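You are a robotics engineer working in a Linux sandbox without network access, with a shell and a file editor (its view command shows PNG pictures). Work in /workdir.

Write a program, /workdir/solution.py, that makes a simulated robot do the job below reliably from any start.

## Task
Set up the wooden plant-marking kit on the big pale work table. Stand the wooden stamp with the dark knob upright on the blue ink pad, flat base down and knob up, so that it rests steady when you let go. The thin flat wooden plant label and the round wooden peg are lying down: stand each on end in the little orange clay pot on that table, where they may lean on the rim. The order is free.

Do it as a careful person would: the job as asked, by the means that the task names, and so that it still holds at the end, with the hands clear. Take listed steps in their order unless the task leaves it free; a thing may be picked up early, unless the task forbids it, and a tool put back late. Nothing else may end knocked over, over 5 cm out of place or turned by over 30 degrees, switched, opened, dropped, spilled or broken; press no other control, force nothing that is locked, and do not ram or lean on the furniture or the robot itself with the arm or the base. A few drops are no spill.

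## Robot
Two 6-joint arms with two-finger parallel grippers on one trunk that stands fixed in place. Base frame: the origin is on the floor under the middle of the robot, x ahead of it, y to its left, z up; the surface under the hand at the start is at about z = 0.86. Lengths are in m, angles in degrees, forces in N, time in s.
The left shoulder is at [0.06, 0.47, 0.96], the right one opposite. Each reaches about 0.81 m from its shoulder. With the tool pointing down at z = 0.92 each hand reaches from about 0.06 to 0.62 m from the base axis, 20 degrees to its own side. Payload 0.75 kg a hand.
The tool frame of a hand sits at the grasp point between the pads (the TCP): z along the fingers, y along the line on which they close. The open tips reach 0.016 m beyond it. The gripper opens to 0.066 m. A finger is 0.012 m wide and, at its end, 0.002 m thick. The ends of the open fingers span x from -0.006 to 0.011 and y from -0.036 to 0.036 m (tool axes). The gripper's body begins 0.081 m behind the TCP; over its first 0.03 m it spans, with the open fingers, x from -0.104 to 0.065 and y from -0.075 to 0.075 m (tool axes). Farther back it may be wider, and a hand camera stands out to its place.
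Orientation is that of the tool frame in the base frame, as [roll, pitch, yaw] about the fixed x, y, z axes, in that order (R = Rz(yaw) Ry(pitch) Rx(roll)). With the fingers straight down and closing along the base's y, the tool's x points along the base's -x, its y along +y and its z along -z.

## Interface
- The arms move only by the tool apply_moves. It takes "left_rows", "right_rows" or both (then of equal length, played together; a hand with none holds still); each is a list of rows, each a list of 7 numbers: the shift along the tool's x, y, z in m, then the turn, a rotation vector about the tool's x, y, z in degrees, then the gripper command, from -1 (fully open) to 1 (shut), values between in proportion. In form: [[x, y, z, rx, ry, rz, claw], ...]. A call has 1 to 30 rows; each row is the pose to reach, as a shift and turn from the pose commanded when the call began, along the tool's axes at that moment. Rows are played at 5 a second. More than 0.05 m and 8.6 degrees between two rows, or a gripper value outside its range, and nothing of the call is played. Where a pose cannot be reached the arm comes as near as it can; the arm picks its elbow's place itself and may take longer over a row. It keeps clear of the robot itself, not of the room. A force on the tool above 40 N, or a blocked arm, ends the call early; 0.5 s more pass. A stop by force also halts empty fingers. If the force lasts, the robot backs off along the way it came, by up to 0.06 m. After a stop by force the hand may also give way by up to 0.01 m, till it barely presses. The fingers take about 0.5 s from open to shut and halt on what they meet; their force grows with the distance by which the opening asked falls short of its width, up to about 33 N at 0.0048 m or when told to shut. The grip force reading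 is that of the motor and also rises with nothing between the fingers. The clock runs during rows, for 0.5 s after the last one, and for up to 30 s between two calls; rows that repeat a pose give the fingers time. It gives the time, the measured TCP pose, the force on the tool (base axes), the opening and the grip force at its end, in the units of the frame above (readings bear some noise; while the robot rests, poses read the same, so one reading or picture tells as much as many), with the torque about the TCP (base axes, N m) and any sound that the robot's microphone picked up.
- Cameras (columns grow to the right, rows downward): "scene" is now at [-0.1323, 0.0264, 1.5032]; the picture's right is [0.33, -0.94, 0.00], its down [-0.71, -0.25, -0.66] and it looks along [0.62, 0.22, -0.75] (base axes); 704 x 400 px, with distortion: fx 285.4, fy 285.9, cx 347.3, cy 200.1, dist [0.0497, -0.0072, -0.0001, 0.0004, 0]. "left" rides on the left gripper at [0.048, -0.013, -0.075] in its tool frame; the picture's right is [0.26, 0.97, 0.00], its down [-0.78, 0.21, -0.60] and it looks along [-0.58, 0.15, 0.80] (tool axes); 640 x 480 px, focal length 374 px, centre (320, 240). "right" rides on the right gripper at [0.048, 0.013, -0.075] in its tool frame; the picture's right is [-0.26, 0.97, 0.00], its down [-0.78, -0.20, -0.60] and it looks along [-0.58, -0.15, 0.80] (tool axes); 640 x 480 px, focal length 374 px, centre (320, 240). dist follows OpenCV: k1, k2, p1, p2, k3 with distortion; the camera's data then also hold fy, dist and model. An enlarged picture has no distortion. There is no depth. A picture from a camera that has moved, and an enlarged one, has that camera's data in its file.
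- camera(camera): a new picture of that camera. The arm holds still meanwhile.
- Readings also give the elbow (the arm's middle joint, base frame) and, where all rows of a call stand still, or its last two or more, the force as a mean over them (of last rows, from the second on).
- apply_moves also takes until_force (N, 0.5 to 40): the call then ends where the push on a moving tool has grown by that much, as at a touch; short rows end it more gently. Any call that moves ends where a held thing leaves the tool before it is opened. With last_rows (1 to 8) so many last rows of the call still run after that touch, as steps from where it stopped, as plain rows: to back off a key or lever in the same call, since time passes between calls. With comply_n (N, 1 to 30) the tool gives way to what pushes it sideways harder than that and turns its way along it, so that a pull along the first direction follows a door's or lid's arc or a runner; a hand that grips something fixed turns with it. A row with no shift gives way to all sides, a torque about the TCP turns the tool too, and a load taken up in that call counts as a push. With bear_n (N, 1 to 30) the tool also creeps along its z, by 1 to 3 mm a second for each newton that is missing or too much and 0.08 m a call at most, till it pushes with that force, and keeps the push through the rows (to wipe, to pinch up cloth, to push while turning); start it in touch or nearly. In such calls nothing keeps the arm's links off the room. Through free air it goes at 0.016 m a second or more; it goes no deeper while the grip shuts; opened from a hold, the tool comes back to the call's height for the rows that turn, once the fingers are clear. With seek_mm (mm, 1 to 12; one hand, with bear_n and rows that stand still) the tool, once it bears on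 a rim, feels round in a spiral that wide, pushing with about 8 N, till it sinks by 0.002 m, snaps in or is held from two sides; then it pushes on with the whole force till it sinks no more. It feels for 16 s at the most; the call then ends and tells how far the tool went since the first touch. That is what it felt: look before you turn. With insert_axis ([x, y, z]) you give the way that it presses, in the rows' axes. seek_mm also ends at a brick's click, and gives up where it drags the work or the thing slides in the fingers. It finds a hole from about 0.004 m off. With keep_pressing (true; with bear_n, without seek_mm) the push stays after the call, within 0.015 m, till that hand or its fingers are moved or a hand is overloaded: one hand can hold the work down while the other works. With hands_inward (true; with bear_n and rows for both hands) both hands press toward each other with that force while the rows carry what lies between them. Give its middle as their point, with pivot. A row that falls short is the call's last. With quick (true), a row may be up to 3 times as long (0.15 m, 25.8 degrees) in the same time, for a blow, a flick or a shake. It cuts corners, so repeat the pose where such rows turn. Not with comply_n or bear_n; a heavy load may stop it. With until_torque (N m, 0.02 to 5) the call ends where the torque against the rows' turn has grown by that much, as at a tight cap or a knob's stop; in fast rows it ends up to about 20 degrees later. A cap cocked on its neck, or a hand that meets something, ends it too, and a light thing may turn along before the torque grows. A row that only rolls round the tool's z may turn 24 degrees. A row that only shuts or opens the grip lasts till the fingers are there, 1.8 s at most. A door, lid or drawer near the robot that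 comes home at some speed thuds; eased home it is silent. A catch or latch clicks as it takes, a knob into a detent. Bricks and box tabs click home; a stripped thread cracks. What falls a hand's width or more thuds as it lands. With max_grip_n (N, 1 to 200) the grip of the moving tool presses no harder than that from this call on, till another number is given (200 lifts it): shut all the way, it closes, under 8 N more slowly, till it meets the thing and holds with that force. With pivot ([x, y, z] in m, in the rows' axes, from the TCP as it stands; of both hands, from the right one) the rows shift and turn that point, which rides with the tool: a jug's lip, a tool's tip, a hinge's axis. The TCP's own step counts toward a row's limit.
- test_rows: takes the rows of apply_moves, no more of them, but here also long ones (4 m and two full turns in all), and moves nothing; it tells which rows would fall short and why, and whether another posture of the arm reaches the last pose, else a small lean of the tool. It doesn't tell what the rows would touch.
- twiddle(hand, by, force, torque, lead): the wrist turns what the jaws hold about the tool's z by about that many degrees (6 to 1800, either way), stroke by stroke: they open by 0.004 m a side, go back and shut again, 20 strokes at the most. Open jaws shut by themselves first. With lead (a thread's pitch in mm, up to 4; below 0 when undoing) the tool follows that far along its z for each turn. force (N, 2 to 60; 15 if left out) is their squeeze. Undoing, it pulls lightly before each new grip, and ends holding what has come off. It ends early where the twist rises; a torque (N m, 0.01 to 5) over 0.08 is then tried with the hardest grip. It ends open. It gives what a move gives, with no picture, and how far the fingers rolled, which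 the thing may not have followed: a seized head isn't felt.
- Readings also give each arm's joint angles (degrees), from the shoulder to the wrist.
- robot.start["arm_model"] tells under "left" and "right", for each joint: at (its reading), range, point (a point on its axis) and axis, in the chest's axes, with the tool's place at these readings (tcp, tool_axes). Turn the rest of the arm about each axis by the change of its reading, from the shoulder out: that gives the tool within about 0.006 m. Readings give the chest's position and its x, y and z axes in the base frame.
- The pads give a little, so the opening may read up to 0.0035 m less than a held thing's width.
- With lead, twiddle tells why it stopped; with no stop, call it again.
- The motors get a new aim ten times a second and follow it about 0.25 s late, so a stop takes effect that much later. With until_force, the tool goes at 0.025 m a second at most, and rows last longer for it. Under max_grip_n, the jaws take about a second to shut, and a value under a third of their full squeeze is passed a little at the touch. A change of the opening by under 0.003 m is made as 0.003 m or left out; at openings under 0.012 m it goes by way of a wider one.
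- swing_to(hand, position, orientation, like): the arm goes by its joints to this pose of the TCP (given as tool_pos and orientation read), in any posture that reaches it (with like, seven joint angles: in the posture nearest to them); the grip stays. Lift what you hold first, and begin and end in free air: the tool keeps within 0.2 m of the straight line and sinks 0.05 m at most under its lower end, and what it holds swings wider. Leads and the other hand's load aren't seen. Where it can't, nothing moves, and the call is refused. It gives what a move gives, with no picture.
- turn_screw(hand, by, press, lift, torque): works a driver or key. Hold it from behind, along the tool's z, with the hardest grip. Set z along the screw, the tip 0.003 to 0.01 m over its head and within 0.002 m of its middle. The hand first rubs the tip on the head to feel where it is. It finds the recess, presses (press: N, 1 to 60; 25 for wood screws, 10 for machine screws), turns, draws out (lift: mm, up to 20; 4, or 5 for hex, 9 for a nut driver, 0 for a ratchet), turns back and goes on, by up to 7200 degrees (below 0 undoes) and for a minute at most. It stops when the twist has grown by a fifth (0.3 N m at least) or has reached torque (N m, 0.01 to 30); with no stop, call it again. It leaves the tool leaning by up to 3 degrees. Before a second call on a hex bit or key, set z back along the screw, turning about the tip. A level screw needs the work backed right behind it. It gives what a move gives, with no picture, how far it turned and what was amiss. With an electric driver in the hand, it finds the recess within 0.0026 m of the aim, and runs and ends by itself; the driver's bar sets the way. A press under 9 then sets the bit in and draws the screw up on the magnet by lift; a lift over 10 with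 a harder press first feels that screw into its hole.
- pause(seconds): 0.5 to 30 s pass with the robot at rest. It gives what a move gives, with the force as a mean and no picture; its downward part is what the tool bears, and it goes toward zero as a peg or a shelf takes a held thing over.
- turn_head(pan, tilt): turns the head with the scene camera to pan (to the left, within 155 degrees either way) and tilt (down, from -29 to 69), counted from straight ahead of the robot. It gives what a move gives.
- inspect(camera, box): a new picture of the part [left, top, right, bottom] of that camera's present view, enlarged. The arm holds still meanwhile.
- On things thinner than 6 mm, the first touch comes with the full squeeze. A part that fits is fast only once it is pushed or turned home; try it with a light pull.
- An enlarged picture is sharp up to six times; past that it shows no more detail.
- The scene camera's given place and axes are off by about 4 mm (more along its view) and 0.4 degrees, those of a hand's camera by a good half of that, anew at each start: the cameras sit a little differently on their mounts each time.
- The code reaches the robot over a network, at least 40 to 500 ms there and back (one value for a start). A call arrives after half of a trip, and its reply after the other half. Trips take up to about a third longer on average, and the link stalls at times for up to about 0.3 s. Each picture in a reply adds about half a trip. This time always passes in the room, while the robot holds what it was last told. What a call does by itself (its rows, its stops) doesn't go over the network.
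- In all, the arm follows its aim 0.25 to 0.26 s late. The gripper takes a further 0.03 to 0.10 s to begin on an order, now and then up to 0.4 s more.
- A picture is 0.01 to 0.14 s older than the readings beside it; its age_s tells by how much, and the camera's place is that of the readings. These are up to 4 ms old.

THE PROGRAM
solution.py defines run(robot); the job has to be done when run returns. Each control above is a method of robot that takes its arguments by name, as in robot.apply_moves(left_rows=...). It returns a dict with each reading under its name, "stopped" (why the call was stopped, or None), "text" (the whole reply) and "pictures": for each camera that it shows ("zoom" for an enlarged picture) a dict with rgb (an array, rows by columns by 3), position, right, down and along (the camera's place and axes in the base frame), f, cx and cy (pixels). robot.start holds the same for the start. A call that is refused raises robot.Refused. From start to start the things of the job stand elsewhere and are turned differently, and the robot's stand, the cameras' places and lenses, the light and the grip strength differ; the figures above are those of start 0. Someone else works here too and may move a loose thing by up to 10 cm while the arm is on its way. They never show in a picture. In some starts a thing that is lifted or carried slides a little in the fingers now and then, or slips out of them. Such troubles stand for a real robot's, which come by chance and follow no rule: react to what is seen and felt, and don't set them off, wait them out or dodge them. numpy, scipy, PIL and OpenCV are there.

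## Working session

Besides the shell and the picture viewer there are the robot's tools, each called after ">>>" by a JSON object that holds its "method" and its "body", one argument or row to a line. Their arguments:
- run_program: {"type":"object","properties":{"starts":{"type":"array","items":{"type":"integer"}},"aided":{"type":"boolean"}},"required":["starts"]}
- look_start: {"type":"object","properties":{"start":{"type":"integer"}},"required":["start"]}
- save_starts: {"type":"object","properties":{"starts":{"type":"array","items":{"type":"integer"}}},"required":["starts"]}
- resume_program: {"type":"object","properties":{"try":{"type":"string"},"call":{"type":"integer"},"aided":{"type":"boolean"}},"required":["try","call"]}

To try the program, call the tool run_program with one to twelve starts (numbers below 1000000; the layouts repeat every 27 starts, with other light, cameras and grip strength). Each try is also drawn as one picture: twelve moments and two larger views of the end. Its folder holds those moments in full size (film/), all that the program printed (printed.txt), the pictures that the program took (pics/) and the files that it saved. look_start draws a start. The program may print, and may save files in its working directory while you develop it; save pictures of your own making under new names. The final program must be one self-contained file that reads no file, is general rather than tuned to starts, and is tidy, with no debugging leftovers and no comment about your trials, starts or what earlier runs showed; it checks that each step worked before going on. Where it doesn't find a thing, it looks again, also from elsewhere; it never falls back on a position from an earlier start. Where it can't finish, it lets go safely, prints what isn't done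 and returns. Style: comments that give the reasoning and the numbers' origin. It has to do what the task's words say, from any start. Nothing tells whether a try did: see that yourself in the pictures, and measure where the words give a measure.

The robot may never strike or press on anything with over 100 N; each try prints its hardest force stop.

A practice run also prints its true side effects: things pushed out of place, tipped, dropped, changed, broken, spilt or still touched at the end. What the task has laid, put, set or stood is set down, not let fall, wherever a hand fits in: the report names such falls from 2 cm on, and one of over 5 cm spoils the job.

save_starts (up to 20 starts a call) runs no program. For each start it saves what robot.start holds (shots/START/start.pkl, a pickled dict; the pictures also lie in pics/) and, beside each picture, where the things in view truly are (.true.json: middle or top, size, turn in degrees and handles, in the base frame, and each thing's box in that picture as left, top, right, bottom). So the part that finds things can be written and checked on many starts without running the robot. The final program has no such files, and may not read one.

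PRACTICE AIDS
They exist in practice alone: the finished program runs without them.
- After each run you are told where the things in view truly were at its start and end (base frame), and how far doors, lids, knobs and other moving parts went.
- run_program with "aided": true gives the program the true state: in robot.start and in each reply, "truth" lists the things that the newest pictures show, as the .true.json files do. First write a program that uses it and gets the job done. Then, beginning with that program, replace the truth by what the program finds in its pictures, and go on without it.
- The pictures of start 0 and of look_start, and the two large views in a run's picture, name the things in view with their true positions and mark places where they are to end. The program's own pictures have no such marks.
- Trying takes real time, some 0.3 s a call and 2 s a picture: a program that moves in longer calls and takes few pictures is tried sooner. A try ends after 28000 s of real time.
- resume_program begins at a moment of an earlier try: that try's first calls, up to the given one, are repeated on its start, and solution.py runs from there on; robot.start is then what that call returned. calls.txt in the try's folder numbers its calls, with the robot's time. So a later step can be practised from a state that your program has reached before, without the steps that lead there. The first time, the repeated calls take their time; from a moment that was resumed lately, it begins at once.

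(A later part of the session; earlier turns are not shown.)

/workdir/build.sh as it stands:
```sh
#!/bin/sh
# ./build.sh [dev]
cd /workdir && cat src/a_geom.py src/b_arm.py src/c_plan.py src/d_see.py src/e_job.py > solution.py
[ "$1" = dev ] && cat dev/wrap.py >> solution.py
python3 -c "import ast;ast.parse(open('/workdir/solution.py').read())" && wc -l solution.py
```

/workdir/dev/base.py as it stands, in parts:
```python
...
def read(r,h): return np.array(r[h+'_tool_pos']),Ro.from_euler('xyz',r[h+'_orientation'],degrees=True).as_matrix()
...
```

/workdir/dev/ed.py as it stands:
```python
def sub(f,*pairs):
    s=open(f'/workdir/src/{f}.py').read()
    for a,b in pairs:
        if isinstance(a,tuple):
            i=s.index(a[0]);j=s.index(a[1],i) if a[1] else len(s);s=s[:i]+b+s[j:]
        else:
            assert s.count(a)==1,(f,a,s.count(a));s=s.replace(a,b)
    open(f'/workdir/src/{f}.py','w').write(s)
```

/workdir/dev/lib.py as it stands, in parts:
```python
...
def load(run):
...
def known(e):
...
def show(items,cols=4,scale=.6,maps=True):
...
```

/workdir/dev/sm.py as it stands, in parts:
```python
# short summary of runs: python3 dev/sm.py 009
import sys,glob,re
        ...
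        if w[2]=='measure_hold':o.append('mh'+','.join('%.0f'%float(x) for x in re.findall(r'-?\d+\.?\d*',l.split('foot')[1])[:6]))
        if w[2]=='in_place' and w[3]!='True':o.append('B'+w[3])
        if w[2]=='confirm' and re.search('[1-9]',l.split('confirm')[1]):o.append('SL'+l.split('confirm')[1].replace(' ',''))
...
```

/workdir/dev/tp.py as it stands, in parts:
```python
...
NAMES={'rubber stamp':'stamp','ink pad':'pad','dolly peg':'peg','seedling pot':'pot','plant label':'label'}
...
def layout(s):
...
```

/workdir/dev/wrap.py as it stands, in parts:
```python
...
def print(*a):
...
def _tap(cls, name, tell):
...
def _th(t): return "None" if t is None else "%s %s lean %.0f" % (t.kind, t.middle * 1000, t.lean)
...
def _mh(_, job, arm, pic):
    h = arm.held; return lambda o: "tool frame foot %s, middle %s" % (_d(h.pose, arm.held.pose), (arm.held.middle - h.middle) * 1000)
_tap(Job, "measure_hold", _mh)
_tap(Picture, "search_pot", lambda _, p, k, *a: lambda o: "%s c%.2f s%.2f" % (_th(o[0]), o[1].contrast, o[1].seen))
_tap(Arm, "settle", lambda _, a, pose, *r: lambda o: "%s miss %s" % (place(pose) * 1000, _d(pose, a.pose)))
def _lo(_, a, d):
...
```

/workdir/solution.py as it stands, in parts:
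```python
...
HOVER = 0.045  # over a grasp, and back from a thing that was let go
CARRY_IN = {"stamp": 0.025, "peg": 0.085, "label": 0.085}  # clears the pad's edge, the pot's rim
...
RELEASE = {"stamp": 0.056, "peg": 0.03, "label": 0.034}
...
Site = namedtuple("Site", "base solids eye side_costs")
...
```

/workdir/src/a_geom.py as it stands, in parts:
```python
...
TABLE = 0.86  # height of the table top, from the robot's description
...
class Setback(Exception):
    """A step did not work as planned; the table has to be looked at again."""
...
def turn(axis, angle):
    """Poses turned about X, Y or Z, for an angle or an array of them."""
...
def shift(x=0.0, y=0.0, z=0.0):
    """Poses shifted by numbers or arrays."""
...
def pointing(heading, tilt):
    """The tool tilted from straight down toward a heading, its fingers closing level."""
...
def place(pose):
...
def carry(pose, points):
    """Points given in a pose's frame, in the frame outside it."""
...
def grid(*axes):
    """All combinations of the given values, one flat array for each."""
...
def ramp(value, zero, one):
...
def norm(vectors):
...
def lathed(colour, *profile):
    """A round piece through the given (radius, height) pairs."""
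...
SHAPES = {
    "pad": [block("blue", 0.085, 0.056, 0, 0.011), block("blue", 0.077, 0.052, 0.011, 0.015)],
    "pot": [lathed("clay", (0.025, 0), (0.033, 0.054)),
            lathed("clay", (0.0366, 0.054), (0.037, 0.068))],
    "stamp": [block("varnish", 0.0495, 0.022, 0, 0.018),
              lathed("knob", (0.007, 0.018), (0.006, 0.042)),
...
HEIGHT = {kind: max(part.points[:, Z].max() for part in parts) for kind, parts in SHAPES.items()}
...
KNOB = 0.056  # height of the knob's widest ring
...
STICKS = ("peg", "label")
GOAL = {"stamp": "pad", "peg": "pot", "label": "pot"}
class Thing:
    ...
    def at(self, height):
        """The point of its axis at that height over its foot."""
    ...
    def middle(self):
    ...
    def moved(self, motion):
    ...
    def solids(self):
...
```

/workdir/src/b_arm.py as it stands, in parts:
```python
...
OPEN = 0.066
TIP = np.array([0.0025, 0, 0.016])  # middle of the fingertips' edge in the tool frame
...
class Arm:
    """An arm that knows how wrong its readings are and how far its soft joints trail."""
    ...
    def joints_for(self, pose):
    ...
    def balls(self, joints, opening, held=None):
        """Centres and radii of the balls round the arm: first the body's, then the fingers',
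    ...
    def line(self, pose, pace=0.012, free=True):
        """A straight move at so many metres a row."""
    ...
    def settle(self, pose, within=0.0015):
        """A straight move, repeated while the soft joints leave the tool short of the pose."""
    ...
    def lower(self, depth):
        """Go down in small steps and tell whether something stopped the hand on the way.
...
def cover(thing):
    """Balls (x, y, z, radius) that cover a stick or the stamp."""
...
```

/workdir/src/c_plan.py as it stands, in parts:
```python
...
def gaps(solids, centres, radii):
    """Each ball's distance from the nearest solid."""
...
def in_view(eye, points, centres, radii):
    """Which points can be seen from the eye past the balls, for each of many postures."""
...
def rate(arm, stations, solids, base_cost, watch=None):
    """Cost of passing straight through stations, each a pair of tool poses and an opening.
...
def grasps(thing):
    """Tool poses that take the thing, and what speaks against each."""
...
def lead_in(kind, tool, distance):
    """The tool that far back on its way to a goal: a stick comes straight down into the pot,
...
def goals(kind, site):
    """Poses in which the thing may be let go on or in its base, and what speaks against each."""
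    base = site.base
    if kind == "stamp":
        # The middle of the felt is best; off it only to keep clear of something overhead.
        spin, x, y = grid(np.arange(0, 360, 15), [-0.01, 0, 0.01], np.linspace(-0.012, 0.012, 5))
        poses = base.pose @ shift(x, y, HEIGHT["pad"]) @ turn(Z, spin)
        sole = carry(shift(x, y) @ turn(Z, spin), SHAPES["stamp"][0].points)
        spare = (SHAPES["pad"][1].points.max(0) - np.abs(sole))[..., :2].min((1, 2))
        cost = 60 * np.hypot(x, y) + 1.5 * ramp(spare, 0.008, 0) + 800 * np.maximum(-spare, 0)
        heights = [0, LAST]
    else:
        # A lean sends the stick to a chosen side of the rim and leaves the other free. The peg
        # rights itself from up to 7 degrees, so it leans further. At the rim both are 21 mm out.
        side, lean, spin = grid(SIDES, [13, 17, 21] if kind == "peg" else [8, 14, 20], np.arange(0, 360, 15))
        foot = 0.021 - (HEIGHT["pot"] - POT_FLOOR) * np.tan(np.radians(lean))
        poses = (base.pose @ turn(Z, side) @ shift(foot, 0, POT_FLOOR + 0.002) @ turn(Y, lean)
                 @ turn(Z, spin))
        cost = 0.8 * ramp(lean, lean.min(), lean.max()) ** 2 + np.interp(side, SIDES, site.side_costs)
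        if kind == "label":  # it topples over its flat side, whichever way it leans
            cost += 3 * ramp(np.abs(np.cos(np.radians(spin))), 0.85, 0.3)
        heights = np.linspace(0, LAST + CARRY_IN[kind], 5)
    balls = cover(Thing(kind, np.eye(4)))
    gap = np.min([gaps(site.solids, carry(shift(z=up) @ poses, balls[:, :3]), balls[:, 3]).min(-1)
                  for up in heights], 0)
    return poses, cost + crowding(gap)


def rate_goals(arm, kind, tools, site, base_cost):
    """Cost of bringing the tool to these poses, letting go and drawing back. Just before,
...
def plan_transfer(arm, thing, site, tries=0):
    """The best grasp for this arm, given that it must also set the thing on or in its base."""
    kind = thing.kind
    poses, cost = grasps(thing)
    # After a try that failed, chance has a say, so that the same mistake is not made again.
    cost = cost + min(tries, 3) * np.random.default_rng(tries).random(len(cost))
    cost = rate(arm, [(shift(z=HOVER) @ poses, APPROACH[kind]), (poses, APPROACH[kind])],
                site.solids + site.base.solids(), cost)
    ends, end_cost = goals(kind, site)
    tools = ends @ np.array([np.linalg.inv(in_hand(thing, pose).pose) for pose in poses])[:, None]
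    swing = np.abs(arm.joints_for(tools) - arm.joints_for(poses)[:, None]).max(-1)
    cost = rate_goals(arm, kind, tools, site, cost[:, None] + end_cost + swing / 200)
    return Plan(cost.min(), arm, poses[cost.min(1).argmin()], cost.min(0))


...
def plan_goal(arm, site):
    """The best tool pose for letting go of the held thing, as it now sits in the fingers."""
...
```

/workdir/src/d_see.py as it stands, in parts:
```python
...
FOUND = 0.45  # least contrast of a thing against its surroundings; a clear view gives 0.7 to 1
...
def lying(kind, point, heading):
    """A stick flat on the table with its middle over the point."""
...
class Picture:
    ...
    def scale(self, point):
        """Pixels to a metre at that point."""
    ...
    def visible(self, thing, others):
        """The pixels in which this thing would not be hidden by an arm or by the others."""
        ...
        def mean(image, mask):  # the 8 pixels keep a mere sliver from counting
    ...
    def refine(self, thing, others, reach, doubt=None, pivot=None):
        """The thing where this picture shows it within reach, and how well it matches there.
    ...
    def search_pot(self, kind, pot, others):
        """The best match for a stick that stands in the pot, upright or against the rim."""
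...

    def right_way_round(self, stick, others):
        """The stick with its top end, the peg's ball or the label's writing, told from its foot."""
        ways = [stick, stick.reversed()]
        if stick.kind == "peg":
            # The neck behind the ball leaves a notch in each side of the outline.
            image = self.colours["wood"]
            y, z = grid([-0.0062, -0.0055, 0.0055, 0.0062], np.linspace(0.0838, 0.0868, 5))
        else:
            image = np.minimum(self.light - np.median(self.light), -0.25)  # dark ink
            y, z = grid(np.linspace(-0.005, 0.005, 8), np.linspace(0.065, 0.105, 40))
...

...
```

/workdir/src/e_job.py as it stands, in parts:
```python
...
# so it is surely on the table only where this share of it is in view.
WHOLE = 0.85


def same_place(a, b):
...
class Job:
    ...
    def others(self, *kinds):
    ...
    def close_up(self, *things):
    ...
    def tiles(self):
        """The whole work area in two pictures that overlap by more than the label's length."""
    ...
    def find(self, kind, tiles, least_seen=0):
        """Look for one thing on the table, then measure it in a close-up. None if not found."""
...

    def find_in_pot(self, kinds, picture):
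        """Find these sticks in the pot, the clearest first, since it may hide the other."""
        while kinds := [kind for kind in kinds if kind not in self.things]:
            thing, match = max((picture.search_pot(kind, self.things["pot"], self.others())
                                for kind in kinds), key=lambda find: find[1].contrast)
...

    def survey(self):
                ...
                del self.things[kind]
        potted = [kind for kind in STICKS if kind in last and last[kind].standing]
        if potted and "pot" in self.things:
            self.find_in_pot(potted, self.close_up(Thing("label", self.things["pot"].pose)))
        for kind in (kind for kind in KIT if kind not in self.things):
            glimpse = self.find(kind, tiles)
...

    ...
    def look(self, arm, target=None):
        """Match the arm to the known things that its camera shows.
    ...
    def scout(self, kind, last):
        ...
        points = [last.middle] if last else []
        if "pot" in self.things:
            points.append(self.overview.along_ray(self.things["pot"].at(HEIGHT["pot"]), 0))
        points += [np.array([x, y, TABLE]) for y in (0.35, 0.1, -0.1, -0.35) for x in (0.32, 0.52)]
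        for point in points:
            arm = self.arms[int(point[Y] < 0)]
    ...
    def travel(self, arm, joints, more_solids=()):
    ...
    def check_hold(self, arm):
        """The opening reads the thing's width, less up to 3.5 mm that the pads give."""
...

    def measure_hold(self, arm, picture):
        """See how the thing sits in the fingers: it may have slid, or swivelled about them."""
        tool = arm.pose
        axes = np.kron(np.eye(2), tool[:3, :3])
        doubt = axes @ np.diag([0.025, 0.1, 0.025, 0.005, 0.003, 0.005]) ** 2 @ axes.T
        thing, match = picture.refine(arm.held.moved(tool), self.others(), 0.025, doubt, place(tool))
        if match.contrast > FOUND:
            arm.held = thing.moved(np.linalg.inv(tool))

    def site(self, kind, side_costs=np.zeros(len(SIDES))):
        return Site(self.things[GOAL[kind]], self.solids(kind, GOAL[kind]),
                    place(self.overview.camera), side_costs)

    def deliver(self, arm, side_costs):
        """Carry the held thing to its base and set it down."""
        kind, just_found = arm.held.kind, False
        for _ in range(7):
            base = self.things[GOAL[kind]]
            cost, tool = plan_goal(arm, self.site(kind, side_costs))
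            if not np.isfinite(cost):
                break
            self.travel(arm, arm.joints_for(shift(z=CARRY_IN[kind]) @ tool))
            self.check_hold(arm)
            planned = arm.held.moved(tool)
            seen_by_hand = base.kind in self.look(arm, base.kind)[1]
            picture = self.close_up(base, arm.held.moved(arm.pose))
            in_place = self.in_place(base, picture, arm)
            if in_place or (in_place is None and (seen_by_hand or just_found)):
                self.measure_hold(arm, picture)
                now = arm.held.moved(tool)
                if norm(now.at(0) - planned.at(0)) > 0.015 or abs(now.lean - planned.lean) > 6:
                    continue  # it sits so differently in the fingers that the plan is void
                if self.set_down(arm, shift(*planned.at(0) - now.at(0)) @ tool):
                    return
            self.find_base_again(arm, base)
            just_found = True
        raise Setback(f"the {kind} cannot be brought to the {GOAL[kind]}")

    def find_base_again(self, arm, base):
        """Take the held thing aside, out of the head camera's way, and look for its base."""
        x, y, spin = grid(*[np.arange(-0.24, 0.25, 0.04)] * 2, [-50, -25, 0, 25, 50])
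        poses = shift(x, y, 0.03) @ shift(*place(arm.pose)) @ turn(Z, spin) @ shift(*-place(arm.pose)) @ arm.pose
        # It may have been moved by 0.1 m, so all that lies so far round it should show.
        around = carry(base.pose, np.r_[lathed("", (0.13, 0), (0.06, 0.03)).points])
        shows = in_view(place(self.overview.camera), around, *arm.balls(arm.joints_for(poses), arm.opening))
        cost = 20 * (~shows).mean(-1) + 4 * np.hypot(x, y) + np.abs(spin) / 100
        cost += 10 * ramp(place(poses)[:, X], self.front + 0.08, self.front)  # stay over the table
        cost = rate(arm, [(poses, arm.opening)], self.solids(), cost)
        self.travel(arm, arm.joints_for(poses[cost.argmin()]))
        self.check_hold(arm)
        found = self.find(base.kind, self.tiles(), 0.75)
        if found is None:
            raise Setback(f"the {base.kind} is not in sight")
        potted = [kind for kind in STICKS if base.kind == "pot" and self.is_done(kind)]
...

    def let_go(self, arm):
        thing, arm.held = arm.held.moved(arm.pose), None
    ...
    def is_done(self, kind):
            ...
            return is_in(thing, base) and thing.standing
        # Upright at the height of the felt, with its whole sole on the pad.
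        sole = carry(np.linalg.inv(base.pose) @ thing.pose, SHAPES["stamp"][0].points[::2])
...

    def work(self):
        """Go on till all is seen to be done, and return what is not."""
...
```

```bash
cd /workdir && cat > /tmp/t2.py <<'E'
exec(open('dev/lib.py').read())
W,fix,r=layout(22);A=[Arm(r,h) for h in('left','right')];k='stamp'
sol=fix+[x for n in W if n not in(k,GOAL[k]) for x in W[n].solids()]
S=Site(W['pad'],sol,np.array([-.12,0,1.51]),np.zeros(12))
ends,ec=goals(k,S)
for a in A:
  for tilt in (30,40,50,60,70,80):
    hs=np.arange(-120,121,7.5)
    hp=shift(z=KNOB)@pointing(0,tilt)@shift(-TIP[X],0,-0.003)
    pts=place(ends)[:15];res=[]
    for p in pts:
        tools=shift(*p)@turn(Z,hs)@hp
        c=rate_goals(a,k,tools,S,np.zeros(len(hs)))
        res.append((c.min(),hs[c.argmin()],tools[c.argmin()],p))
    for i in np.argsort([x[0] for x in res])[:1].tolist()+[7,6,8]:
        c,h,t,p=res[i]
        if not np.isfinite(c):continue
        g=[[round(1000*float(gaps([s],*a.balls(a.joints_for(T),op)).min())) for s in (fix[0],fix[2],W['pad'].solids()[1])] for T,op in((lead_in(k,t,.03),.0276),(lead_in(k,t,0.01),.0276),(lead_in(k,t,0),.0276),(t,RELEASE[k]))]
        print(a.side,tilt,'c%.1f h%.0f'%(c,h),((p-W['pad'].at(0))[:2]*1000).round(),g,a.joints_for(t).round())
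poses,c=grasps(W[k]);h,t=grid(np.arange(0, 360, 15), np.arange(0, 71, 10))
for a in A:
    cc=rate(a,[(shift(z=HOVER) @ poses, OPEN), (poses, OPEN)],sol,c);print(a.side,[(int(h[i]),int(t[i]),round(float(cc[i]),1)) for i in np.flatnonzero(cc<5)])
E
python3 /tmp/t2.py
```

```text
left 40 c5.1 h-60 [-6. 15.] [[10, 19, 78], [4, 10, 62], [0, 5, 55], [0, 2, 45]] [ 39.  54.  36.  17.  53. -27.]
left 40 c12.3 h-45 [0. 0.] [[23, -2, 78], [14, -9, 62], [10, -15, 55], [10, -16, 45]] [43. 58. 28.  2. 54. -3.]
left 40 c9.4 h-52 [2. 6.] [[15, 7, 78], [7, -1, 62], [3, -6, 55], [3, -9, 45]] [ 41.  58.  29.   9.  55. -15.]
left 50 c1.8 h-60 [-6. 15.] [[17, 22, 75], [10, 12, 62], [6, 9, 56], [6, 6, 46]] [ 38.  47.  54.  30.  35. -40.]
left 50 c7.8 h-60 [0. 0.] [[12, 8, 75], [4, -1, 62], [0, -6, 56], [0, -7, 46]] [ 39.  51.  46.  27.  38. -36.]
left 50 c5.8 h-60 [2. 6.] [[10, 14, 75], [2, 4, 62], [-2, 0, 56], [-2, -2, 46]] [ 38.  50.  48.  28.  37. -37.]
left 50 c9.0 h-68 [-2. -6.] [[-1, 5, 75], [-7, -4, 62], [-10, -9, 56], [-10, -8, 46]] [ 37.  55.  39.  33.  45. -45.]
left 60 c1.8 h-60 [-6. 15.] [[23, 25, 71], [15, 14, 62], [10, 10, 56], [10, 10, 46]] [ 37.  44.  65.  58.  24. -68.]
left 60 c6.8 h-60 [0. 0.] [[18, 11, 72], [9, 1, 62], [5, -2, 56], [5, -3, 46]] [ 38.  47.  59.  52.  24. -61.]
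left 60 c4.4 h-60 [2. 6.] [[16, 17, 72], [7, 6, 61], [3, 2, 56], [3, 2, 46]] [ 37.  47.  60.  53.  25. -63.]
left 60 c7.6 h-68 [-2. -6.] [[4, 9, 71], [-3, -2, 61], [-6, -5, 56], [-6, -4, 47]] [ 36.  50.  53.  55.  33. -67.]
left 70 c1.4 h-60 [-6. 15.] [[28, 27, 68], [18, 16, 61], [14, 10, 58], [14, 13, 48]] [  36.   44.   72.  100.   23. -110.]
left 70 c5.2 h-60 [0. 0.] [[22, 14, 68], [13, 3, 61], [8, -1, 53], [8, 1, 47]] [  37.   47.   67.   95.   21. -103.]
left 70 c2.6 h-60 [2. 6.] [[20, 19, 68], [11, 8, 61], [6, 3, 56], [6, 6, 48]] [  37.   46.   67.   95.   22. -104.]
left 70 c6.7 h-68 [-2. -6.] [[7, 12, 68], [0, 1, 60], [-4, -3, 50], [-4, 0, 44]] [ 35.  50.  61.  85.  30. -97.]
left 80 c0.8 h-60 [-6. 15.] [[30, 30, 63], [21, 16, 57], [16, 11, 52], [14, 14, 45]] [  36.   46.   76.  129.   31. -138.]
left 80 c2.3 h-60 [0. 0.] [[25, 17, 61], [15, 5, 48], [10, 0, 39], [8, 5, 34]] [  37.   48.   71.  127.   29. -135.]
left 80 c1.9 h-60 [2. 6.] [[23, 22, 61], [13, 10, 52], [8, 4, 42], [6, 9, 38]] [  36.   48.   71.  126.   30. -135.]
left 80 c5.1 h-60 [-2. -6.] [[26, 12, 61], [17, 1, 45], [12, -3, 36], [10, 1, 31]] [  37.   49.   70.  127.   28. -135.]
right 30 c12.3 h38 [ -4. -11.] [[5, -14, 80], [-3, -16, 63], [-7, -21, 54], [-7, -13, 44]] [41. 56. 29. -2. 66.  4.]
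right 40 c10.4 h15 [  6. -15.] [[24, -13, 78], [12, -13, 62], [6, -14, 55], [6, -5, 45]] [ 45.  51.  42. -24.  54.  38.]
right 40 c13.3 h52 [0. 0.] [[17, -21, 78], [9, -21, 62], [5, -24, 55], [5, -18, 45]] [ 38.  49.  46.  12.  47. -20.]
right 40 c14.5 h52 [2. 6.] [[15, -23, 78], [7, -24, 62], [3, -19, 55], [3, -20, 45]] [ 39.  51.  43.  12.  48. -19.]
right 40 c11.9 h38 [-2. -6.] [[27, -17, 78], [17, -17, 62], [12, -24, 55], [12, -13, 45]] [41. 46. 51. -4. 43.  6.]
right 50 c10.5 h15 [  6. -15.] [[40, -12, 75], [26, -13, 62], [18, -13, 56], [16, -6, 46]] [ 46.  45.  57. -39.  39.  54.]
right 50 c13.7 h60 [0. 0.] [[12, -21, 75], [4, -22, 62], [0, -25, 56], [0, -16, 46]] [ 36.  45.  58.  34.  35. -45.]
right 50 c14.8 h60 [2. 6.] [[10, -24, 75], [2, -23, 62], [-2, -24, 56], [-2, -20, 46]] [ 36.  46.  56.  33.  35. -44.]
right 50 c12.3 h38 [-2. -6.] [[40, -15, 75], [28, -16, 62], [22, -21, 56], [16, -10, 46]] [42. 41. 65. -8. 24. 10.]
right 60 c11.4 h15 [ -4. -11.] [[52, -14, 71], [35, -13, 62], [27, -15, 56], [25, -2, 46]] [ 49.  42.  68. -66.  32.  81.]
right 60 c14.3 h60 [0. 0.] [[18, -22, 71], [9, -19, 61], [5, -24, 56], [5, -18, 46]] [ 35.  43.  68.  63.  25. -74.]
right 60 c15.5 h68 [2. 6.] [[0, -20, 71], [-7, -26, 62], [-10, -21, 57], [-10, -18, 46]] [ 33.  46.  61.  62.  34. -76.]
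right 60 c13.2 h22 [-2. -6.] [[48, -16, 72], [32, -17, 62], [24, -19, 56], [20, -6, 46]] [ 47.  41.  70. -64.  23.  75.]
right 70 c10.8 h22 [ -4. -11.] [[51, -11, 68], [34, -9, 61], [25, -12, 58], [21, -3, 48]] [  47.   40.   79. -107.   24.  117.]
right 70 c13.5 h60 [0. 0.] [[22, -19, 68], [13, -20, 61], [8, -24, 58], [8, -17, 48]] [  34.   43.   75.  101.   25. -112.]
right 70 c13.6 h68 [2. 6.] [[3, -20, 68], [-4, -21, 61], [-7, -23, 58], [-7, -21, 48]] [  32.   46.   68.   90.   33. -104.]
right 70 c12.3 h22 [-2. -6.] [[49, -12, 68], [32, -15, 61], [23, -16, 56], [20, -3, 48]] [  47.   41.   77. -105.   24.  115.]
right 80 c9.1 h22 [-13.  -8.] [[61, -6, 63], [43, -9, 57], [34, -11, 52], [31, 2, 45]] [  49.   42.   84. -131.   35.  141.]
right 80 c12.0 h22 [0. 0.] [[48, -11, 61], [30, -16, 48], [21, -17, 39], [17, -5, 34]] [  48.   44.   79. -128.   33.  138.]
right 80 c12.6 h52 [2. 6.] [[33, -15, 61], [21, -16, 52], [15, -20, 43], [8, -11, 39]] [  37.   44.   80.  145.   28. -151.]
right 80 c10.6 h22 [-2. -6.] [[50, -7, 61], [32, -12, 51], [23, -13, 42], [19, 0, 37]] [  48.   44.   80. -130.   33.  140.]
left [(225, 50, 0.9), (225, 60, 0.3), (225, 70, 0.6), (240, 40, 0.1), (240, 50, 0.2), (240, 60, 0.2), (240, 70, 0.7), (255, 30, 0.1), (255, 40, 0.1), (255, 50, 0.2), (255, 60, 0.2), (255, 70, 0.7), (270, 30, 0.1), (270, 40, 0.1), (270, 50, 0.8), (270, 70, 1.1), (285, 30, 0.1), (285, 40, 0.3), (300, 30, 0.1), (300, 40, 0.1), (300, 50, 1.0), (300, 70, 1.4), (315, 30, 0.1), (315, 40, 0.1), (315, 50, 0.2), (315, 60, 0.3), (315, 70, 0.5), (330, 30, 0.9), (330, 40, 0.1), (330, 50, 0.2), (330, 60, 0.2), (330, 70, 0.4), (345, 50, 0.3), (345, 60, 0.2), (345, 70, 0.4)]
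right [(0, 0, 0.0), (0, 10, 0.0), (0, 20, 0.0), (0, 30, 0.1), (0, 40, 0.1), (0, 50, 0.2), (0, 60, 0.2), (0, 70, 0.5), (15, 0, 0.0), (15, 10, 0.0), (15, 20, 0.0), (15, 30, 0.1), (15, 40, 0.1), (15, 50, 0.3), (15, 60, 0.5), (15, 70, 0.9), (30, 0, 0.0), (30, 10, 0.0), (30, 20, 0.0), (30, 30, 0.1), (30, 40, 0.4), (30, 50, 0.7), (30, 60, 1.0), (45, 0, 0.0), (45, 10, 0.0), (45, 20, 0.0), (45, 30, 0.4), (60, 0, 0.0), (60, 10, 0.0), (60, 20, 0.0), (60, 30, 0.7), (75, 0, 0.0), (75, 10, 0.0), (75, 20, 0.0), (75, 30, 0.5), (90, 0, 0.0), (90, 10, 0.0), (90, 20, 0.0), (90, 30, 0.1), (90, 40, 0.4), (90, 50, 0.7), (90, 60, 1.1), (105, 0, 0.0), (105, 10, 0.0), (105, 20, 0.0), (105, 30, 0.1), (105, 40, 0.1), (105, 50, 0.3), (105, 60, 0.5), (105, 70, 0.9), (120, 0, 0.0), (120, 10, 0.0), (120, 20, 0.0), (120, 30, 0.1), (120, 40, 0.1), (120, 50, 0.2), (120, 60, 0.2), (120, 70, 0.5), (135, 0, 0.0), (135, 10, 0.0), (135, 20, 0.0), (135, 30, 0.1), (135, 40, 0.1), (135, 50, 0.2), (135, 60, 0.2), (135, 70, 0.4), (150, 0, 0.0), (150, 10, 0.0), (150, 20, 0.0), (150, 30, 0.1), (150, 40, 0.1), (150, 50, 0.2), (150, 60, 0.2), (150, 70, 1.5), (165, 0, 0.0), (165, 10, 0.0), (165, 20, 0.0), (165, 30, 0.1), (165, 40, 0.1), (165, 50, 0.2), (180, 0, 0.0), (180, 10, 0.0), (180, 20, 0.0), (180, 30, 0.1), (180, 40, 0.1), (195, 0, 0.0), (195, 10, 0.0), (195, 20, 0.1), (195, 30, 0.2), (210, 0, 0.2), (210, 10, 0.4), (210, 20, 0.6), (270, 0, 0.3), (270, 10, 0.5), (270, 20, 0.7), (285, 0, 0.0), (285, 10, 0.0), (285, 20, 0.1), (285, 30, 0.2), (300, 0, 0.0), (300, 10, 0.0), (300, 20, 0.0), (300, 30, 0.1), (315, 0, 0.0), (315, 10, 0.0), (315, 20, 0.0), (315, 30, 0.1), (315, 40, 0.1), (315, 50, 0.2), (330, 0, 0.0), (330, 10, 0.0), (330, 20, 0.0), (330, 30, 0.1), (330, 40, 0.1), (330, 50, 0.2), (330, 60, 0.2), (330, 70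, 0.4), (345, 0, 0.0), (345, 10, 0.0), (345, 20, 0.0), (345, 30, 0.1), (345, 40, 0.1), (345, 50, 0.2), (345, 60, 0.2), (345, 70, 0.4)]
```

```bash
cd /workdir && cat > /tmp/e.py <<'E'
exec(open('dev/ed.py').read())
sub('c_plan',
("grid(np.arange(0, 360, 15), np.arange(0, 71, 10))","grid(np.arange(0, 360, 7.5), np.arange(0, 71, 10))"),
("spin, x, y = grid(np.arange(0, 360, 15), [-0.01","spin, x, y = grid(np.arange(0, 360, 7.5), [-0.01"),
("    ends, end_cost = goals(kind, site)\n",
 "    likely = np.argsort(cost)[:max(np.isfinite(cost).sum(), 1)]\n    poses, cost = poses[likely], cost[likely]\n    ends, end_cost = goals(kind, site)\n"))
E
python3 /tmp/e.py; python3 dev/tp.py 22 17 21 0
cat > /tmp/t3.py <<'E'
exec(open('dev/lib.py').read())
for d in sorted(glob.glob('runs/01[123]_*')+glob.glob('runs/009_*')):
    L=pickle.load(open(d+'/log.pkl','rb'));last={};o=[]
    ev=[l.split() for l in open(d+'/events.txt')]
    ns=[(int(w[0]),w[6]) for w in ev if len(w)>8 and w[2]=='PRINT' and w[8]=='not' and w[9]=='where']
    for n,k in ns:
        f=lambda es:[t for e in es for t in (e['rep'].get('truth') or {}).get('things',[]) if NAMES.get(t['name'])==k] if isinstance(L[5]['rep'].get('truth'),dict) else [t for e in es for t in (e['rep'].get('truth') or []) if NAMES.get(t['name'])==k]
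        a=f(L[:n]);b=f(L[n:n+8])
        if a and b:print(d,n,k,np.array(a[0]['centre']),(np.array(b[-1]['centre'])-a[0]['centre'])*1000,round(b[-1]['yaw']-a[0]['yaw']))
E
python3 /tmp/t3.py
```

```text
22 sta l  c7.2 t70>70 ln 0 n35 [10. -6.] 22 | peg rR c1.7 t20>57 ln13 n20 x+1 | lab r  c2.2 t28>54 ln 8 n26 x+1 4s
17 sta l  c1.9 t30>30 ln 0 n17 [0. 6.] 180 | peg r  c1.9 t20>57 ln13 n26 x+1 | lab l  c3.1 t28>54 ln 8 n32 x+1 3s
21 sta l  c0.2 t20>20 ln 0 n 6 [0. 0.] 15 | peg lR c7.4 t28>72 ln13 n30 x-1 | lab l  c8.2 t35>51 ln 8 n23 x+1 2s
0 sta l  c0.5 t40>40 ln 0 n19 [0. 0.] 165 | peg r  c2.1 t20>57 ln13 n17 x+1 | lab r  c2.1 t20>78 ln 8 n38 x+1 3s
runs/009_start6 14 stamp [0.32 0.24 0.9 ] [0. 0. 0.] 0
runs/009_start6 55 peg [ 0.41 -0.19  0.87] [49. 12.  0.] -3
runs/009_start8 52 peg [0.28 0.14 0.87] [ -1. -81.   0.] 7
runs/011_start11 56 peg [ 0.25 -0.3   0.87] [ 49. -70.   0.] -354
runs/011_start13 97 label [ 0.25 -0.2   0.86] [0. 0. 0.] 0
runs/011_start14 133 label [ 0.31 -0.13  0.86] [265.  39.  57.] 62
runs/011_start14 142 label [ 0.31 -0.13  0.86] [265.  39.  57.] 62
runs/011_start18 96 label [0.28 0.2  0.86] [ 57. -36.   0.] -6
runs/012_start20 62 peg [ 0.51 -0.28  0.87] [-34. -64.   0.] 0
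runs/012_start22 19 stamp [ 0.24 -0.14  0.9 ] [0. 0. 0.] 0
runs/012_start22 30 stamp [ 0.24 -0.14  0.9 ] [0. 0. 0.] 0
runs/012_start22 41 stamp [ 0.24 -0.14  0.9 ] [0. 0. 0.] 0
runs/012_start22 143 stamp [ 0.24 -0.14  0.9 ] [0. 0. 0.] 0
runs/012_start22 155 stamp [ 0.24 -0.14  0.9 ] [0. 0. 0.] 0
runs/012_start22 167 stamp [ 0.24 -0.14  0.9 ] [0. 0. 0.] 0
runs/012_start22 179 stamp [ 0.24 -0.14  0.9 ] [0. 0. 0.] 0
runs/012_start22 191 stamp [ 0.24 -0.14  0.9 ] [0. 0. 0.] 0
runs/012_start22 203 stamp [ 0.24 -0.14  0.9 ] [0. 0. 0.] 0
runs/012_start22 215 stamp [ 0.24 -0.14  0.9 ] [0. 0. 0.] 0
runs/012_start22 227 stamp [ 0.24 -0.14  0.9 ] [0. 0. 0.] 0
runs/012_start22 239 stamp [ 0.24 -0.14  0.9 ] [0. 0. 0.] 0
runs/012_start22 251 stamp [ 0.24 -0.14  0.9 ] [0. 0. 0.] 0
runs/012_start22 263 stamp [ 0.24 -0.14  0.9 ] [0. 0. 0.] 0
runs/012_start24 100 label [0.33 0.34 0.86] [  1. -91.   0.] -1
runs/012_start26 54 peg [ 0.42 -0.18  0.87] [-38. -53.   0.] 1
runs/013_start14 56 peg [ 0.57 -0.24  0.87] [ -8. -70.   0.] 10
runs/013_start16 54 peg [ 0.43 -0.23  0.87] [-39. -59.   0.] -5
runs/013_start16 110 label [0.33 0.09 0.86] [0. 0. 0.] 0
```

```bash
cd /workdir && cat > dev/tm.py <<'E'
exec(open('dev/lib.py').read())
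from multiprocessing import Pool
def one(s):
    W,fix,r=layout(s);A=[Arm(r,h) for h in('left','right')];rng=np.random.default_rng(s);out=[]
    back=place(np.linalg.inv(fix[0].inward))[0]-fix[0].half[0];front=.19 if back<.63 else .24
    for k in('stamp','peg','label'):
        n=0
        while n<4:
            a=rng.uniform(0,6.283);d=rng.uniform(.05,.1);t=W[k].moved(shift(d*np.cos(a),d*np.sin(a)));b=cover(t)
            if gaps(fix+[x for m in W if m!=k for x in W[m].solids()],b[:,:3],b[:,3]).min()<.015 or b[:,0].min()<front+.01:continue
            n+=1;sol=fix+[x for m in W if m not in(k,GOAL[k]) for x in W[m].solids()]
            S=Site(W[GOAL[k]],sol,np.array([-.12,0,1.51]),np.zeros(12))
            c=min(plan_transfer(a,t,S).cost for a in A);out.append((s,k,c,t.middle[:2]))
    return out
if __name__=='__main__':
    R=sum(Pool(2).map(one,range(27),1),[]);c=np.array([x[2] for x in R]);print(len(c),[(t,int((c>t).sum())) for t in(4,6,8,12,20,100)])
    for x in R:
        if x[2]>7:print(x[0],x[1],'%.1f'%x[2],x[3])
E
OMP_NUM_THREADS=1 OPENBLAS_NUM_THREADS=1 python3 dev/tm.py
```

```text
324 [(4, 12), (6, 8), (8, 7), (12, 3), (20, 1), (100, 1)]
7 peg 10.5 [ 0.49 -0.06]
7 peg 15.5 [ 0.51 -0.05]
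14 peg 14.8 [ 0.59 -0.16]
21 peg inf [ 0.42 -0.21]
22 stamp 10.5 [ 0.3  -0.22]
22 stamp 10.6 [ 0.29 -0.21]
22 stamp 10.6 [ 0.27 -0.22]
```

```bash
cd /workdir && cat > /tmp/e.py <<'E'
exec(open('dev/ed.py').read())
sub('e_job',
(("    def measure_hold(","    def site("),
'''    def measure_hold(self, arm, picture):
        """See how the thing sits in the fingers: it may have slid, or swivelled about them.
        Returns whether the picture showed that."""
        tool = arm.pose
        axes = np.kron(np.eye(2), tool[:3, :3])
        doubt = axes @ np.diag([0.025, 0.1, 0.025, 0.005, 0.003, 0.005]) ** 2 @ axes.T
        # A wide swivel is rare, so it is tried only if need be and has to fit better.
        for swivels, least in (([0], FOUND), ([-45, -30, -15, 15, 30, 45], 0.6)):
            guesses = [arm.held.moved(tool @ turn(Y, swivel)) for swivel in swivels]
            thing, match = max((picture.refine(guess, self.others(), 0.025, doubt, place(tool))
                                for guess in guesses), key=merit)
            if match.contrast > least:
                arm.held = thing.moved(np.linalg.inv(tool))
                return True
        return False

'''),
(("    def deliver(","    def let_go("),
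'''    def deliver(self, arm, side_costs):
        """Carry the held thing to its base and set it down."""
        kind, just_seen = arm.held.kind, False
        for _ in range(7):
            base = self.things[GOAL[kind]]
            cost, tool = plan_goal(arm, self.site(kind, side_costs))
            if cost > TOO_TIGHT:
                break
            self.travel(arm, arm.joints_for(lead_in(kind, tool, CARRY_IN[kind])))
            self.check_hold(arm)
            planned = arm.held.moved(tool)
            seen_by_hand = base.kind in self.look(arm, base.kind)[1]
            picture = self.close_up(base, arm.held.moved(arm.pose))
            in_place = self.in_place(base, picture, arm)
            all_seen = self.measure_hold(arm, picture) and (in_place or seen_by_hand)
            if in_place is not False and (all_seen or just_seen):
                now = arm.held.moved(tool)
                if norm(now.at(0) - planned.at(0)) > 0.015 or abs(now.lean - planned.lean) > 4:
                    continue  # it sits so differently in the fingers that the plan is void
                if self.set_down(arm, shift(*planned.at(0) - now.at(0)) @ tool):
                    return
            self.look_from_aside(arm, base)
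            just_seen = True
        raise Setback(f"the {kind} cannot be brought to the {GOAL[kind]}")

    def look_from_aside(self, arm, base):
        """Take the held thing to where the head camera sees both it and all round its base,
        and measure them anew."""
        x, y, spin = grid(*[np.arange(-0.24, 0.25, 0.04)] * 2, np.arange(-75, 76, 25))
        here, eye = place(arm.pose), place(self.overview.camera)
        poses = shift(x, y, 0.03) @ shift(*here) @ turn(Z, spin) @ shift(*-here) @ arm.pose
        joints = arm.joints_for(poses)
        # The base may have been moved by 0.1 m, so all that lies so far round it should show.
        around = carry(base.pose, lathed("", (0.13, 0), (0.06, 0.03), (0.03, 0.07)).points)
        cost = 10 * (~in_view(eye, around, *arm.balls(joints, arm.opening, arm.held))).mean(-1)
        cost += 10 * (~in_view(eye, carry(poses, cover(arm.held)[:, :3]),
                               *arm.balls(joints, arm.opening))).mean(-1)
        cost += 4 * np.hypot(x, y) + np.abs(spin) / 100
        # Over the bare table it shows best, and would land well if it slipped out.
        cost += 10 * ramp(np.abs(place(poses)[:, X] - (self.front + self.back) / 2 + 0.03), 0.1, 0.2)
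        cost = rate(arm, [(poses, arm.opening)], self.solids(), cost)
        self.travel(arm, joints[cost.argmin()])
        self.check_hold(arm)
        found = self.find(base.kind, self.tiles(), 0.75)
        if found is None:
            raise Setback(f"the {base.kind} is not in sight")
        potted = {kind: self.things.pop(kind).moved(shift(*found.middle - base.middle))
                  for kind in STICKS if base.kind == "pot" and self.is_done(kind)}
        self.things[base.kind] = found
        self.find_in_pot(potted)
        self.things = potted | self.things
        self.measure_hold(arm, self.close_up(arm.held.moved(arm.pose)))

    def set_down(self, arm, tool):
        """Lower the held thing and let go, unless its base has gone at the last moment."""
        kind = arm.held.kind
        arm.settle(lead_in(kind, tool, CARRY_IN[kind]), 0.003)
        arm.settle(lead_in(kind, tool, 0.008), 0.002)
        arm.line(lead_in(kind, tool, 0))
        self.check_hold(arm)
        base = self.things[GOAL[kind]]
        if self.in_place(base, self.close_up(base), arm) is False:
            arm.line(lead_in(kind, tool, CARRY_IN[kind]))
            return False
        # The stamp must stand before it is let go. A stick needs no push, which would only
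        # swivel it: it stops at the pot's floor as reckoned, or sooner if it touches.
        arm.lower(LAST + (0.014 if kind == "stamp" else 0.004))
        self.let_go(arm)
        return True

'''),
('''    def find_in_pot(self, kinds, picture):
        """Find these sticks in the pot, the clearest first, since it may hide the other."""
        while kinds := [kind for kind in kinds if kind not in self.things]:
''','''    def find_in_pot(self, kinds, picture=None):
        """Find these sticks in the pot, the clearest first, since it may hide the other."""
        while kinds := [kind for kind in kinds if kind not in self.things]:
            picture = picture or self.close_up(Thing("label", self.things["pot"].pose))
'''),
('''        potted = [kind for kind in STICKS if kind in last and last[kind].standing]
        if potted and "pot" in self.things:
            self.find_in_pot(potted, self.close_up(Thing("label", self.things["pot"].pose)))
''','''        if "pot" in self.things:
            self.find_in_pot([kind for kind in STICKS if kind in self.carried
                              and (kind not in last or last[kind].middle[Z] > TABLE + 0.03)])
'''),
(("        # Upright at the height of the felt","    def work("),
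'''        # Upright at the height of the felt, with its middle 10 mm or more inside the felt's edge.
        foot = place(np.linalg.inv(base.pose) @ thing.pose)
        spare = SHAPES["pad"][1].points.max(0) - np.abs(foot)
        return thing.lean < 10 and spare[:2].min() > 0.01 and foot[Z] > HEIGHT["pad"] / 2

'''),
("        if not np.isfinite(cost):\n            raise Setback(f\"neither","        if cost > TOO_TIGHT:\n            raise Setback(f\"neither"),
("WHOLE = 0.85\n","WHOLE = 0.85\nTOO_TIGHT = 20  # a plan that costs more would push something aside\n"),
)
sub('d_see',
("    def right_way_round(",
'''    def search_rim(self, kind, pot, others):
        """The best match for a stick that lies across the pot's rim, flat or on its edge."""
        guesses = [lying(kind, pot.middle, heading).moved(shift(z=HEIGHT["pot"]))
                   for heading in range(0, 180, 10)]
        if kind == "label":
            guesses += [Thing(kind, shift(z=0.007) @ guess.pose @ turn(Z, 90)) for guess in guesses]
        reach = int(0.03 * self.scale(pot.middle))
        guess = max(guesses, key=lambda guess: self.match(guess, self.visible(guess, others), reach).contrast)
        return self.refine(guess, others, 0.03)

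    def right_way_round('''))
s=open('dev/wrap.py').read()
s=s.replace('return lambda o: "tool frame foot %s, middle %s" % (','return lambda o: "%s tool frame foot %s, middle %s" % (o, ')
s=s.replace('_tap(Arm, "settle"','_tap(Job, "look_from_aside", lambda _, j, a, b: lambda o: "")\n_tap(Picture, "search_rim", lambda _, p, k, *a: lambda o: "%s c%.2f s%.2f" % (_th(o[0]), o[1].contrast, o[1].seen))\n_tap(Arm, "settle"')
open('dev/wrap.py','w').write(s)
s=open('dev/sm.py').read()
s=s.replace("        if w[2]=='in_place'","        if w[2]=='look_from_aside':o.append('ASIDE')\n        if w[2]=='measure_hold' and w[3]=='False':o[-1]='mhNO'\n        if w[2]=='in_place'")
open('dev/sm.py','w').write(s)
E
python3 /tmp/e.py; cat > /tmp/t4.py <<'E'
exec(open('dev/lib.py').read())
for d in sorted(glob.glob('runs/01[123]_*')+glob.glob('runs/009_*')):
    L=pickle.load(open(d+'/log.pkl','rb'));L={e['n']:e for e in L};o=[];ns={}
    for l in open(d+'/events.txt'):
        w=l.split()
        if len(w)>4 and w[2]=='search_pot':ns.setdefault(int(w[0]),set()).add(w[3])
    ns=list(ns.items());ns=ns[:1]+ns[-1:]
    for n,ks in ns:
        e=L[n];T={k:t for k,t in known(e).items() if k not in ks};P=picture(e)
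        for k in sorted(ks):
            a=P.search_pot(k,T['pot'],list(T.values()));b=P.search_rim(k,T['pot'],list(T.values()))
            o.append('%s%d %.2f/%.2f%s'%(k[0],n,a[1].contrast,b[1].contrast,'!' if b[1].contrast>a[1].contrast-.05 else ''))
    print(d[5:],' | '.join(o))
E
python3 /tmp/t4.py
```

```text
009_start4 p85 0.68/0.32 | l124 0.91/0.40 | p124 0.67/0.40
009_start5 p87 0.62/0.36 | l126 0.72/0.54 | p126 0.78/0.61
009_start6 p104 0.42/0.40! | l150 0.72/0.68! | p150 0.83/0.75
009_start7 p91 0.57/0.33 | l135 0.79/0.58 | p135 0.65/0.61!
009_start8 p147 0.72/0.33 | l187 0.76/0.58 | p187 0.76/0.73!
009_start9 p90 0.59/0.32 | l130 0.85/0.82! | p130 0.67/0.55
011_start10 p86 0.69/0.49 | l127 0.81/0.55 | p127 0.74/0.78!
011_start11 p104 0.55/0.30 | l144 0.73/0.52 | p144 0.79/0.65
011_start12 p89 0.61/0.28 | l131 0.80/0.59 | p131 0.68/0.80!
011_start13 p92 0.57/0.39 | l144 0.64/0.64! | p144 0.34/0.34!
011_start14 p86 0.65/0.56 | l179 0.83/0.52 | p179 0.67/0.58
011_start15 p91 0.64/0.29 | l132 0.79/0.82! | p132 0.65/0.63!
011_start16 p87 0.54/0.25 | l134 0.75/0.32 | p134 0.52/0.39
011_start18 p88 0.48/0.37 | l152 0.73/0.51 | p152 0.62/0.56
012_start17 p95 0.71/0.33 | l166 0.82/0.33 | p166 0.64/0.43
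012_start19 p93 0.69/0.32 | l133 0.79/0.71 | p133 0.47/0.56!
012_start20 p114 0.65/0.31 | l159 0.82/0.82! | p159 0.56/0.44
012_start21 p92 0.75/0.36 | l136 0.76/0.61 | p136 0.74/0.71!
012_start22 p91 0.79/0.25 | l269 0.81/0.70 | p269 0.82/0.69
012_start23 p100 0.72/0.32 | l143 0.81/0.69 | p143 0.72/0.62
012_start24 p95 0.78/0.56 | p427 0.78/0.55
012_start25 p88 0.67/0.45 | l131 0.83/0.30 | p131 0.65/0.43
012_start26 p105 0.60/0.33 | l148 0.76/0.27 | p148 0.53/0.37
013_start14 p108 0.61/0.44 | l179 0.68/0.57 | p179 0.70/0.67!
013_start16 p103 0.61/0.55 | l165 0.52/0.30 | p165 0.53/0.52!
013_start17 p91 0.72/0.32 | l138 0.86/0.64 | p138 0.78/0.75!
013_start21 p91 0.79/0.44 | l137 0.72/0.69! | p137 0.78/0.67
013_start22 p176 0.75/0.26 | l323 0.84/0.73 | p323 0.76/0.64
013_start23 p89 0.73/0.52 | l161 0.44/0.19 | p161 0.75/0.57
013_start24 p89 0.74/0.52 | l155 0.70/0.31 | p155 0.72/0.47
013_start3 p83 0.70/0.49 | l127 0.76/0.45 | p127 0.68/0.50
```

```bash
cd /workdir && cat > /tmp/e.py <<'E'
exec(open('dev/ed.py').read())
sub('d_see',(("    def search_rim(","    def right_way_round("),""))
s=open('dev/wrap.py').read()
s='\n'.join(l for l in s.split('\n') if 'search_rim' not in l)
open('dev/wrap.py','w').write(s)
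E
python3 /tmp/e.py; ./build.sh dev; python3 -m pyflakes solution.py 2>&1 | head; python3 -c "
import pickle;L=pickle.load(open('runs/013_start14/log.pkl','rb'));print(L[-1]['rep'].keys());print(L[-1]['rep']['truth'])"; ls runs/013_start14
```

```text
1579 solution.py
python3.13: No module named pyflakes
dict_keys(['stopped', '5.53 times; it has an f, cx and cy of its own', 'truth'])
[{'name': 'rubber stamp', 'centre': [0.476, 0.168, 0.911], 'size': [0.05, 0.028, 0.072], 'yaw': 116.0, 'tilt': 0, 'foot_top_z': [0.875, 0.947]}, {'name': 'ink pad', 'centre': [0.477, 0.168, 0.867], 'size': [0.085, 0.06, 0.015], 'yaw': 100.0, 'tilt': 0, 'foot_top_z': [0.86, 0.875]}, {'name': 'dolly peg', 'centre': [0.55, -0.076, 0.912], 'size': [0.1, 0.015, 0.015], 'yaw': -166.0, 'tilt': 108, 'foot_top_z': [0.863, 0.96]}, {'name': 'seedling pot', 'centre': [0.562, -0.067, 0.894], 'size': [0.074, 0.074, 0.068], 'yaw': 115.0, 'tilt': 0, 'foot_top_z': [0.86, 0.928]}, {'name': 'plant label', 'centre': [0.545, -0.067, 0.937], 'size': [0.018, 0.12, 0.004], 'yaw': -96.0, 'tilt': 57, 'foot_top_z': [0.928, 0.945]}]
calls.txt
events.txt
film
film.png
log.pkl
pics
printed.txt
solution.py
```

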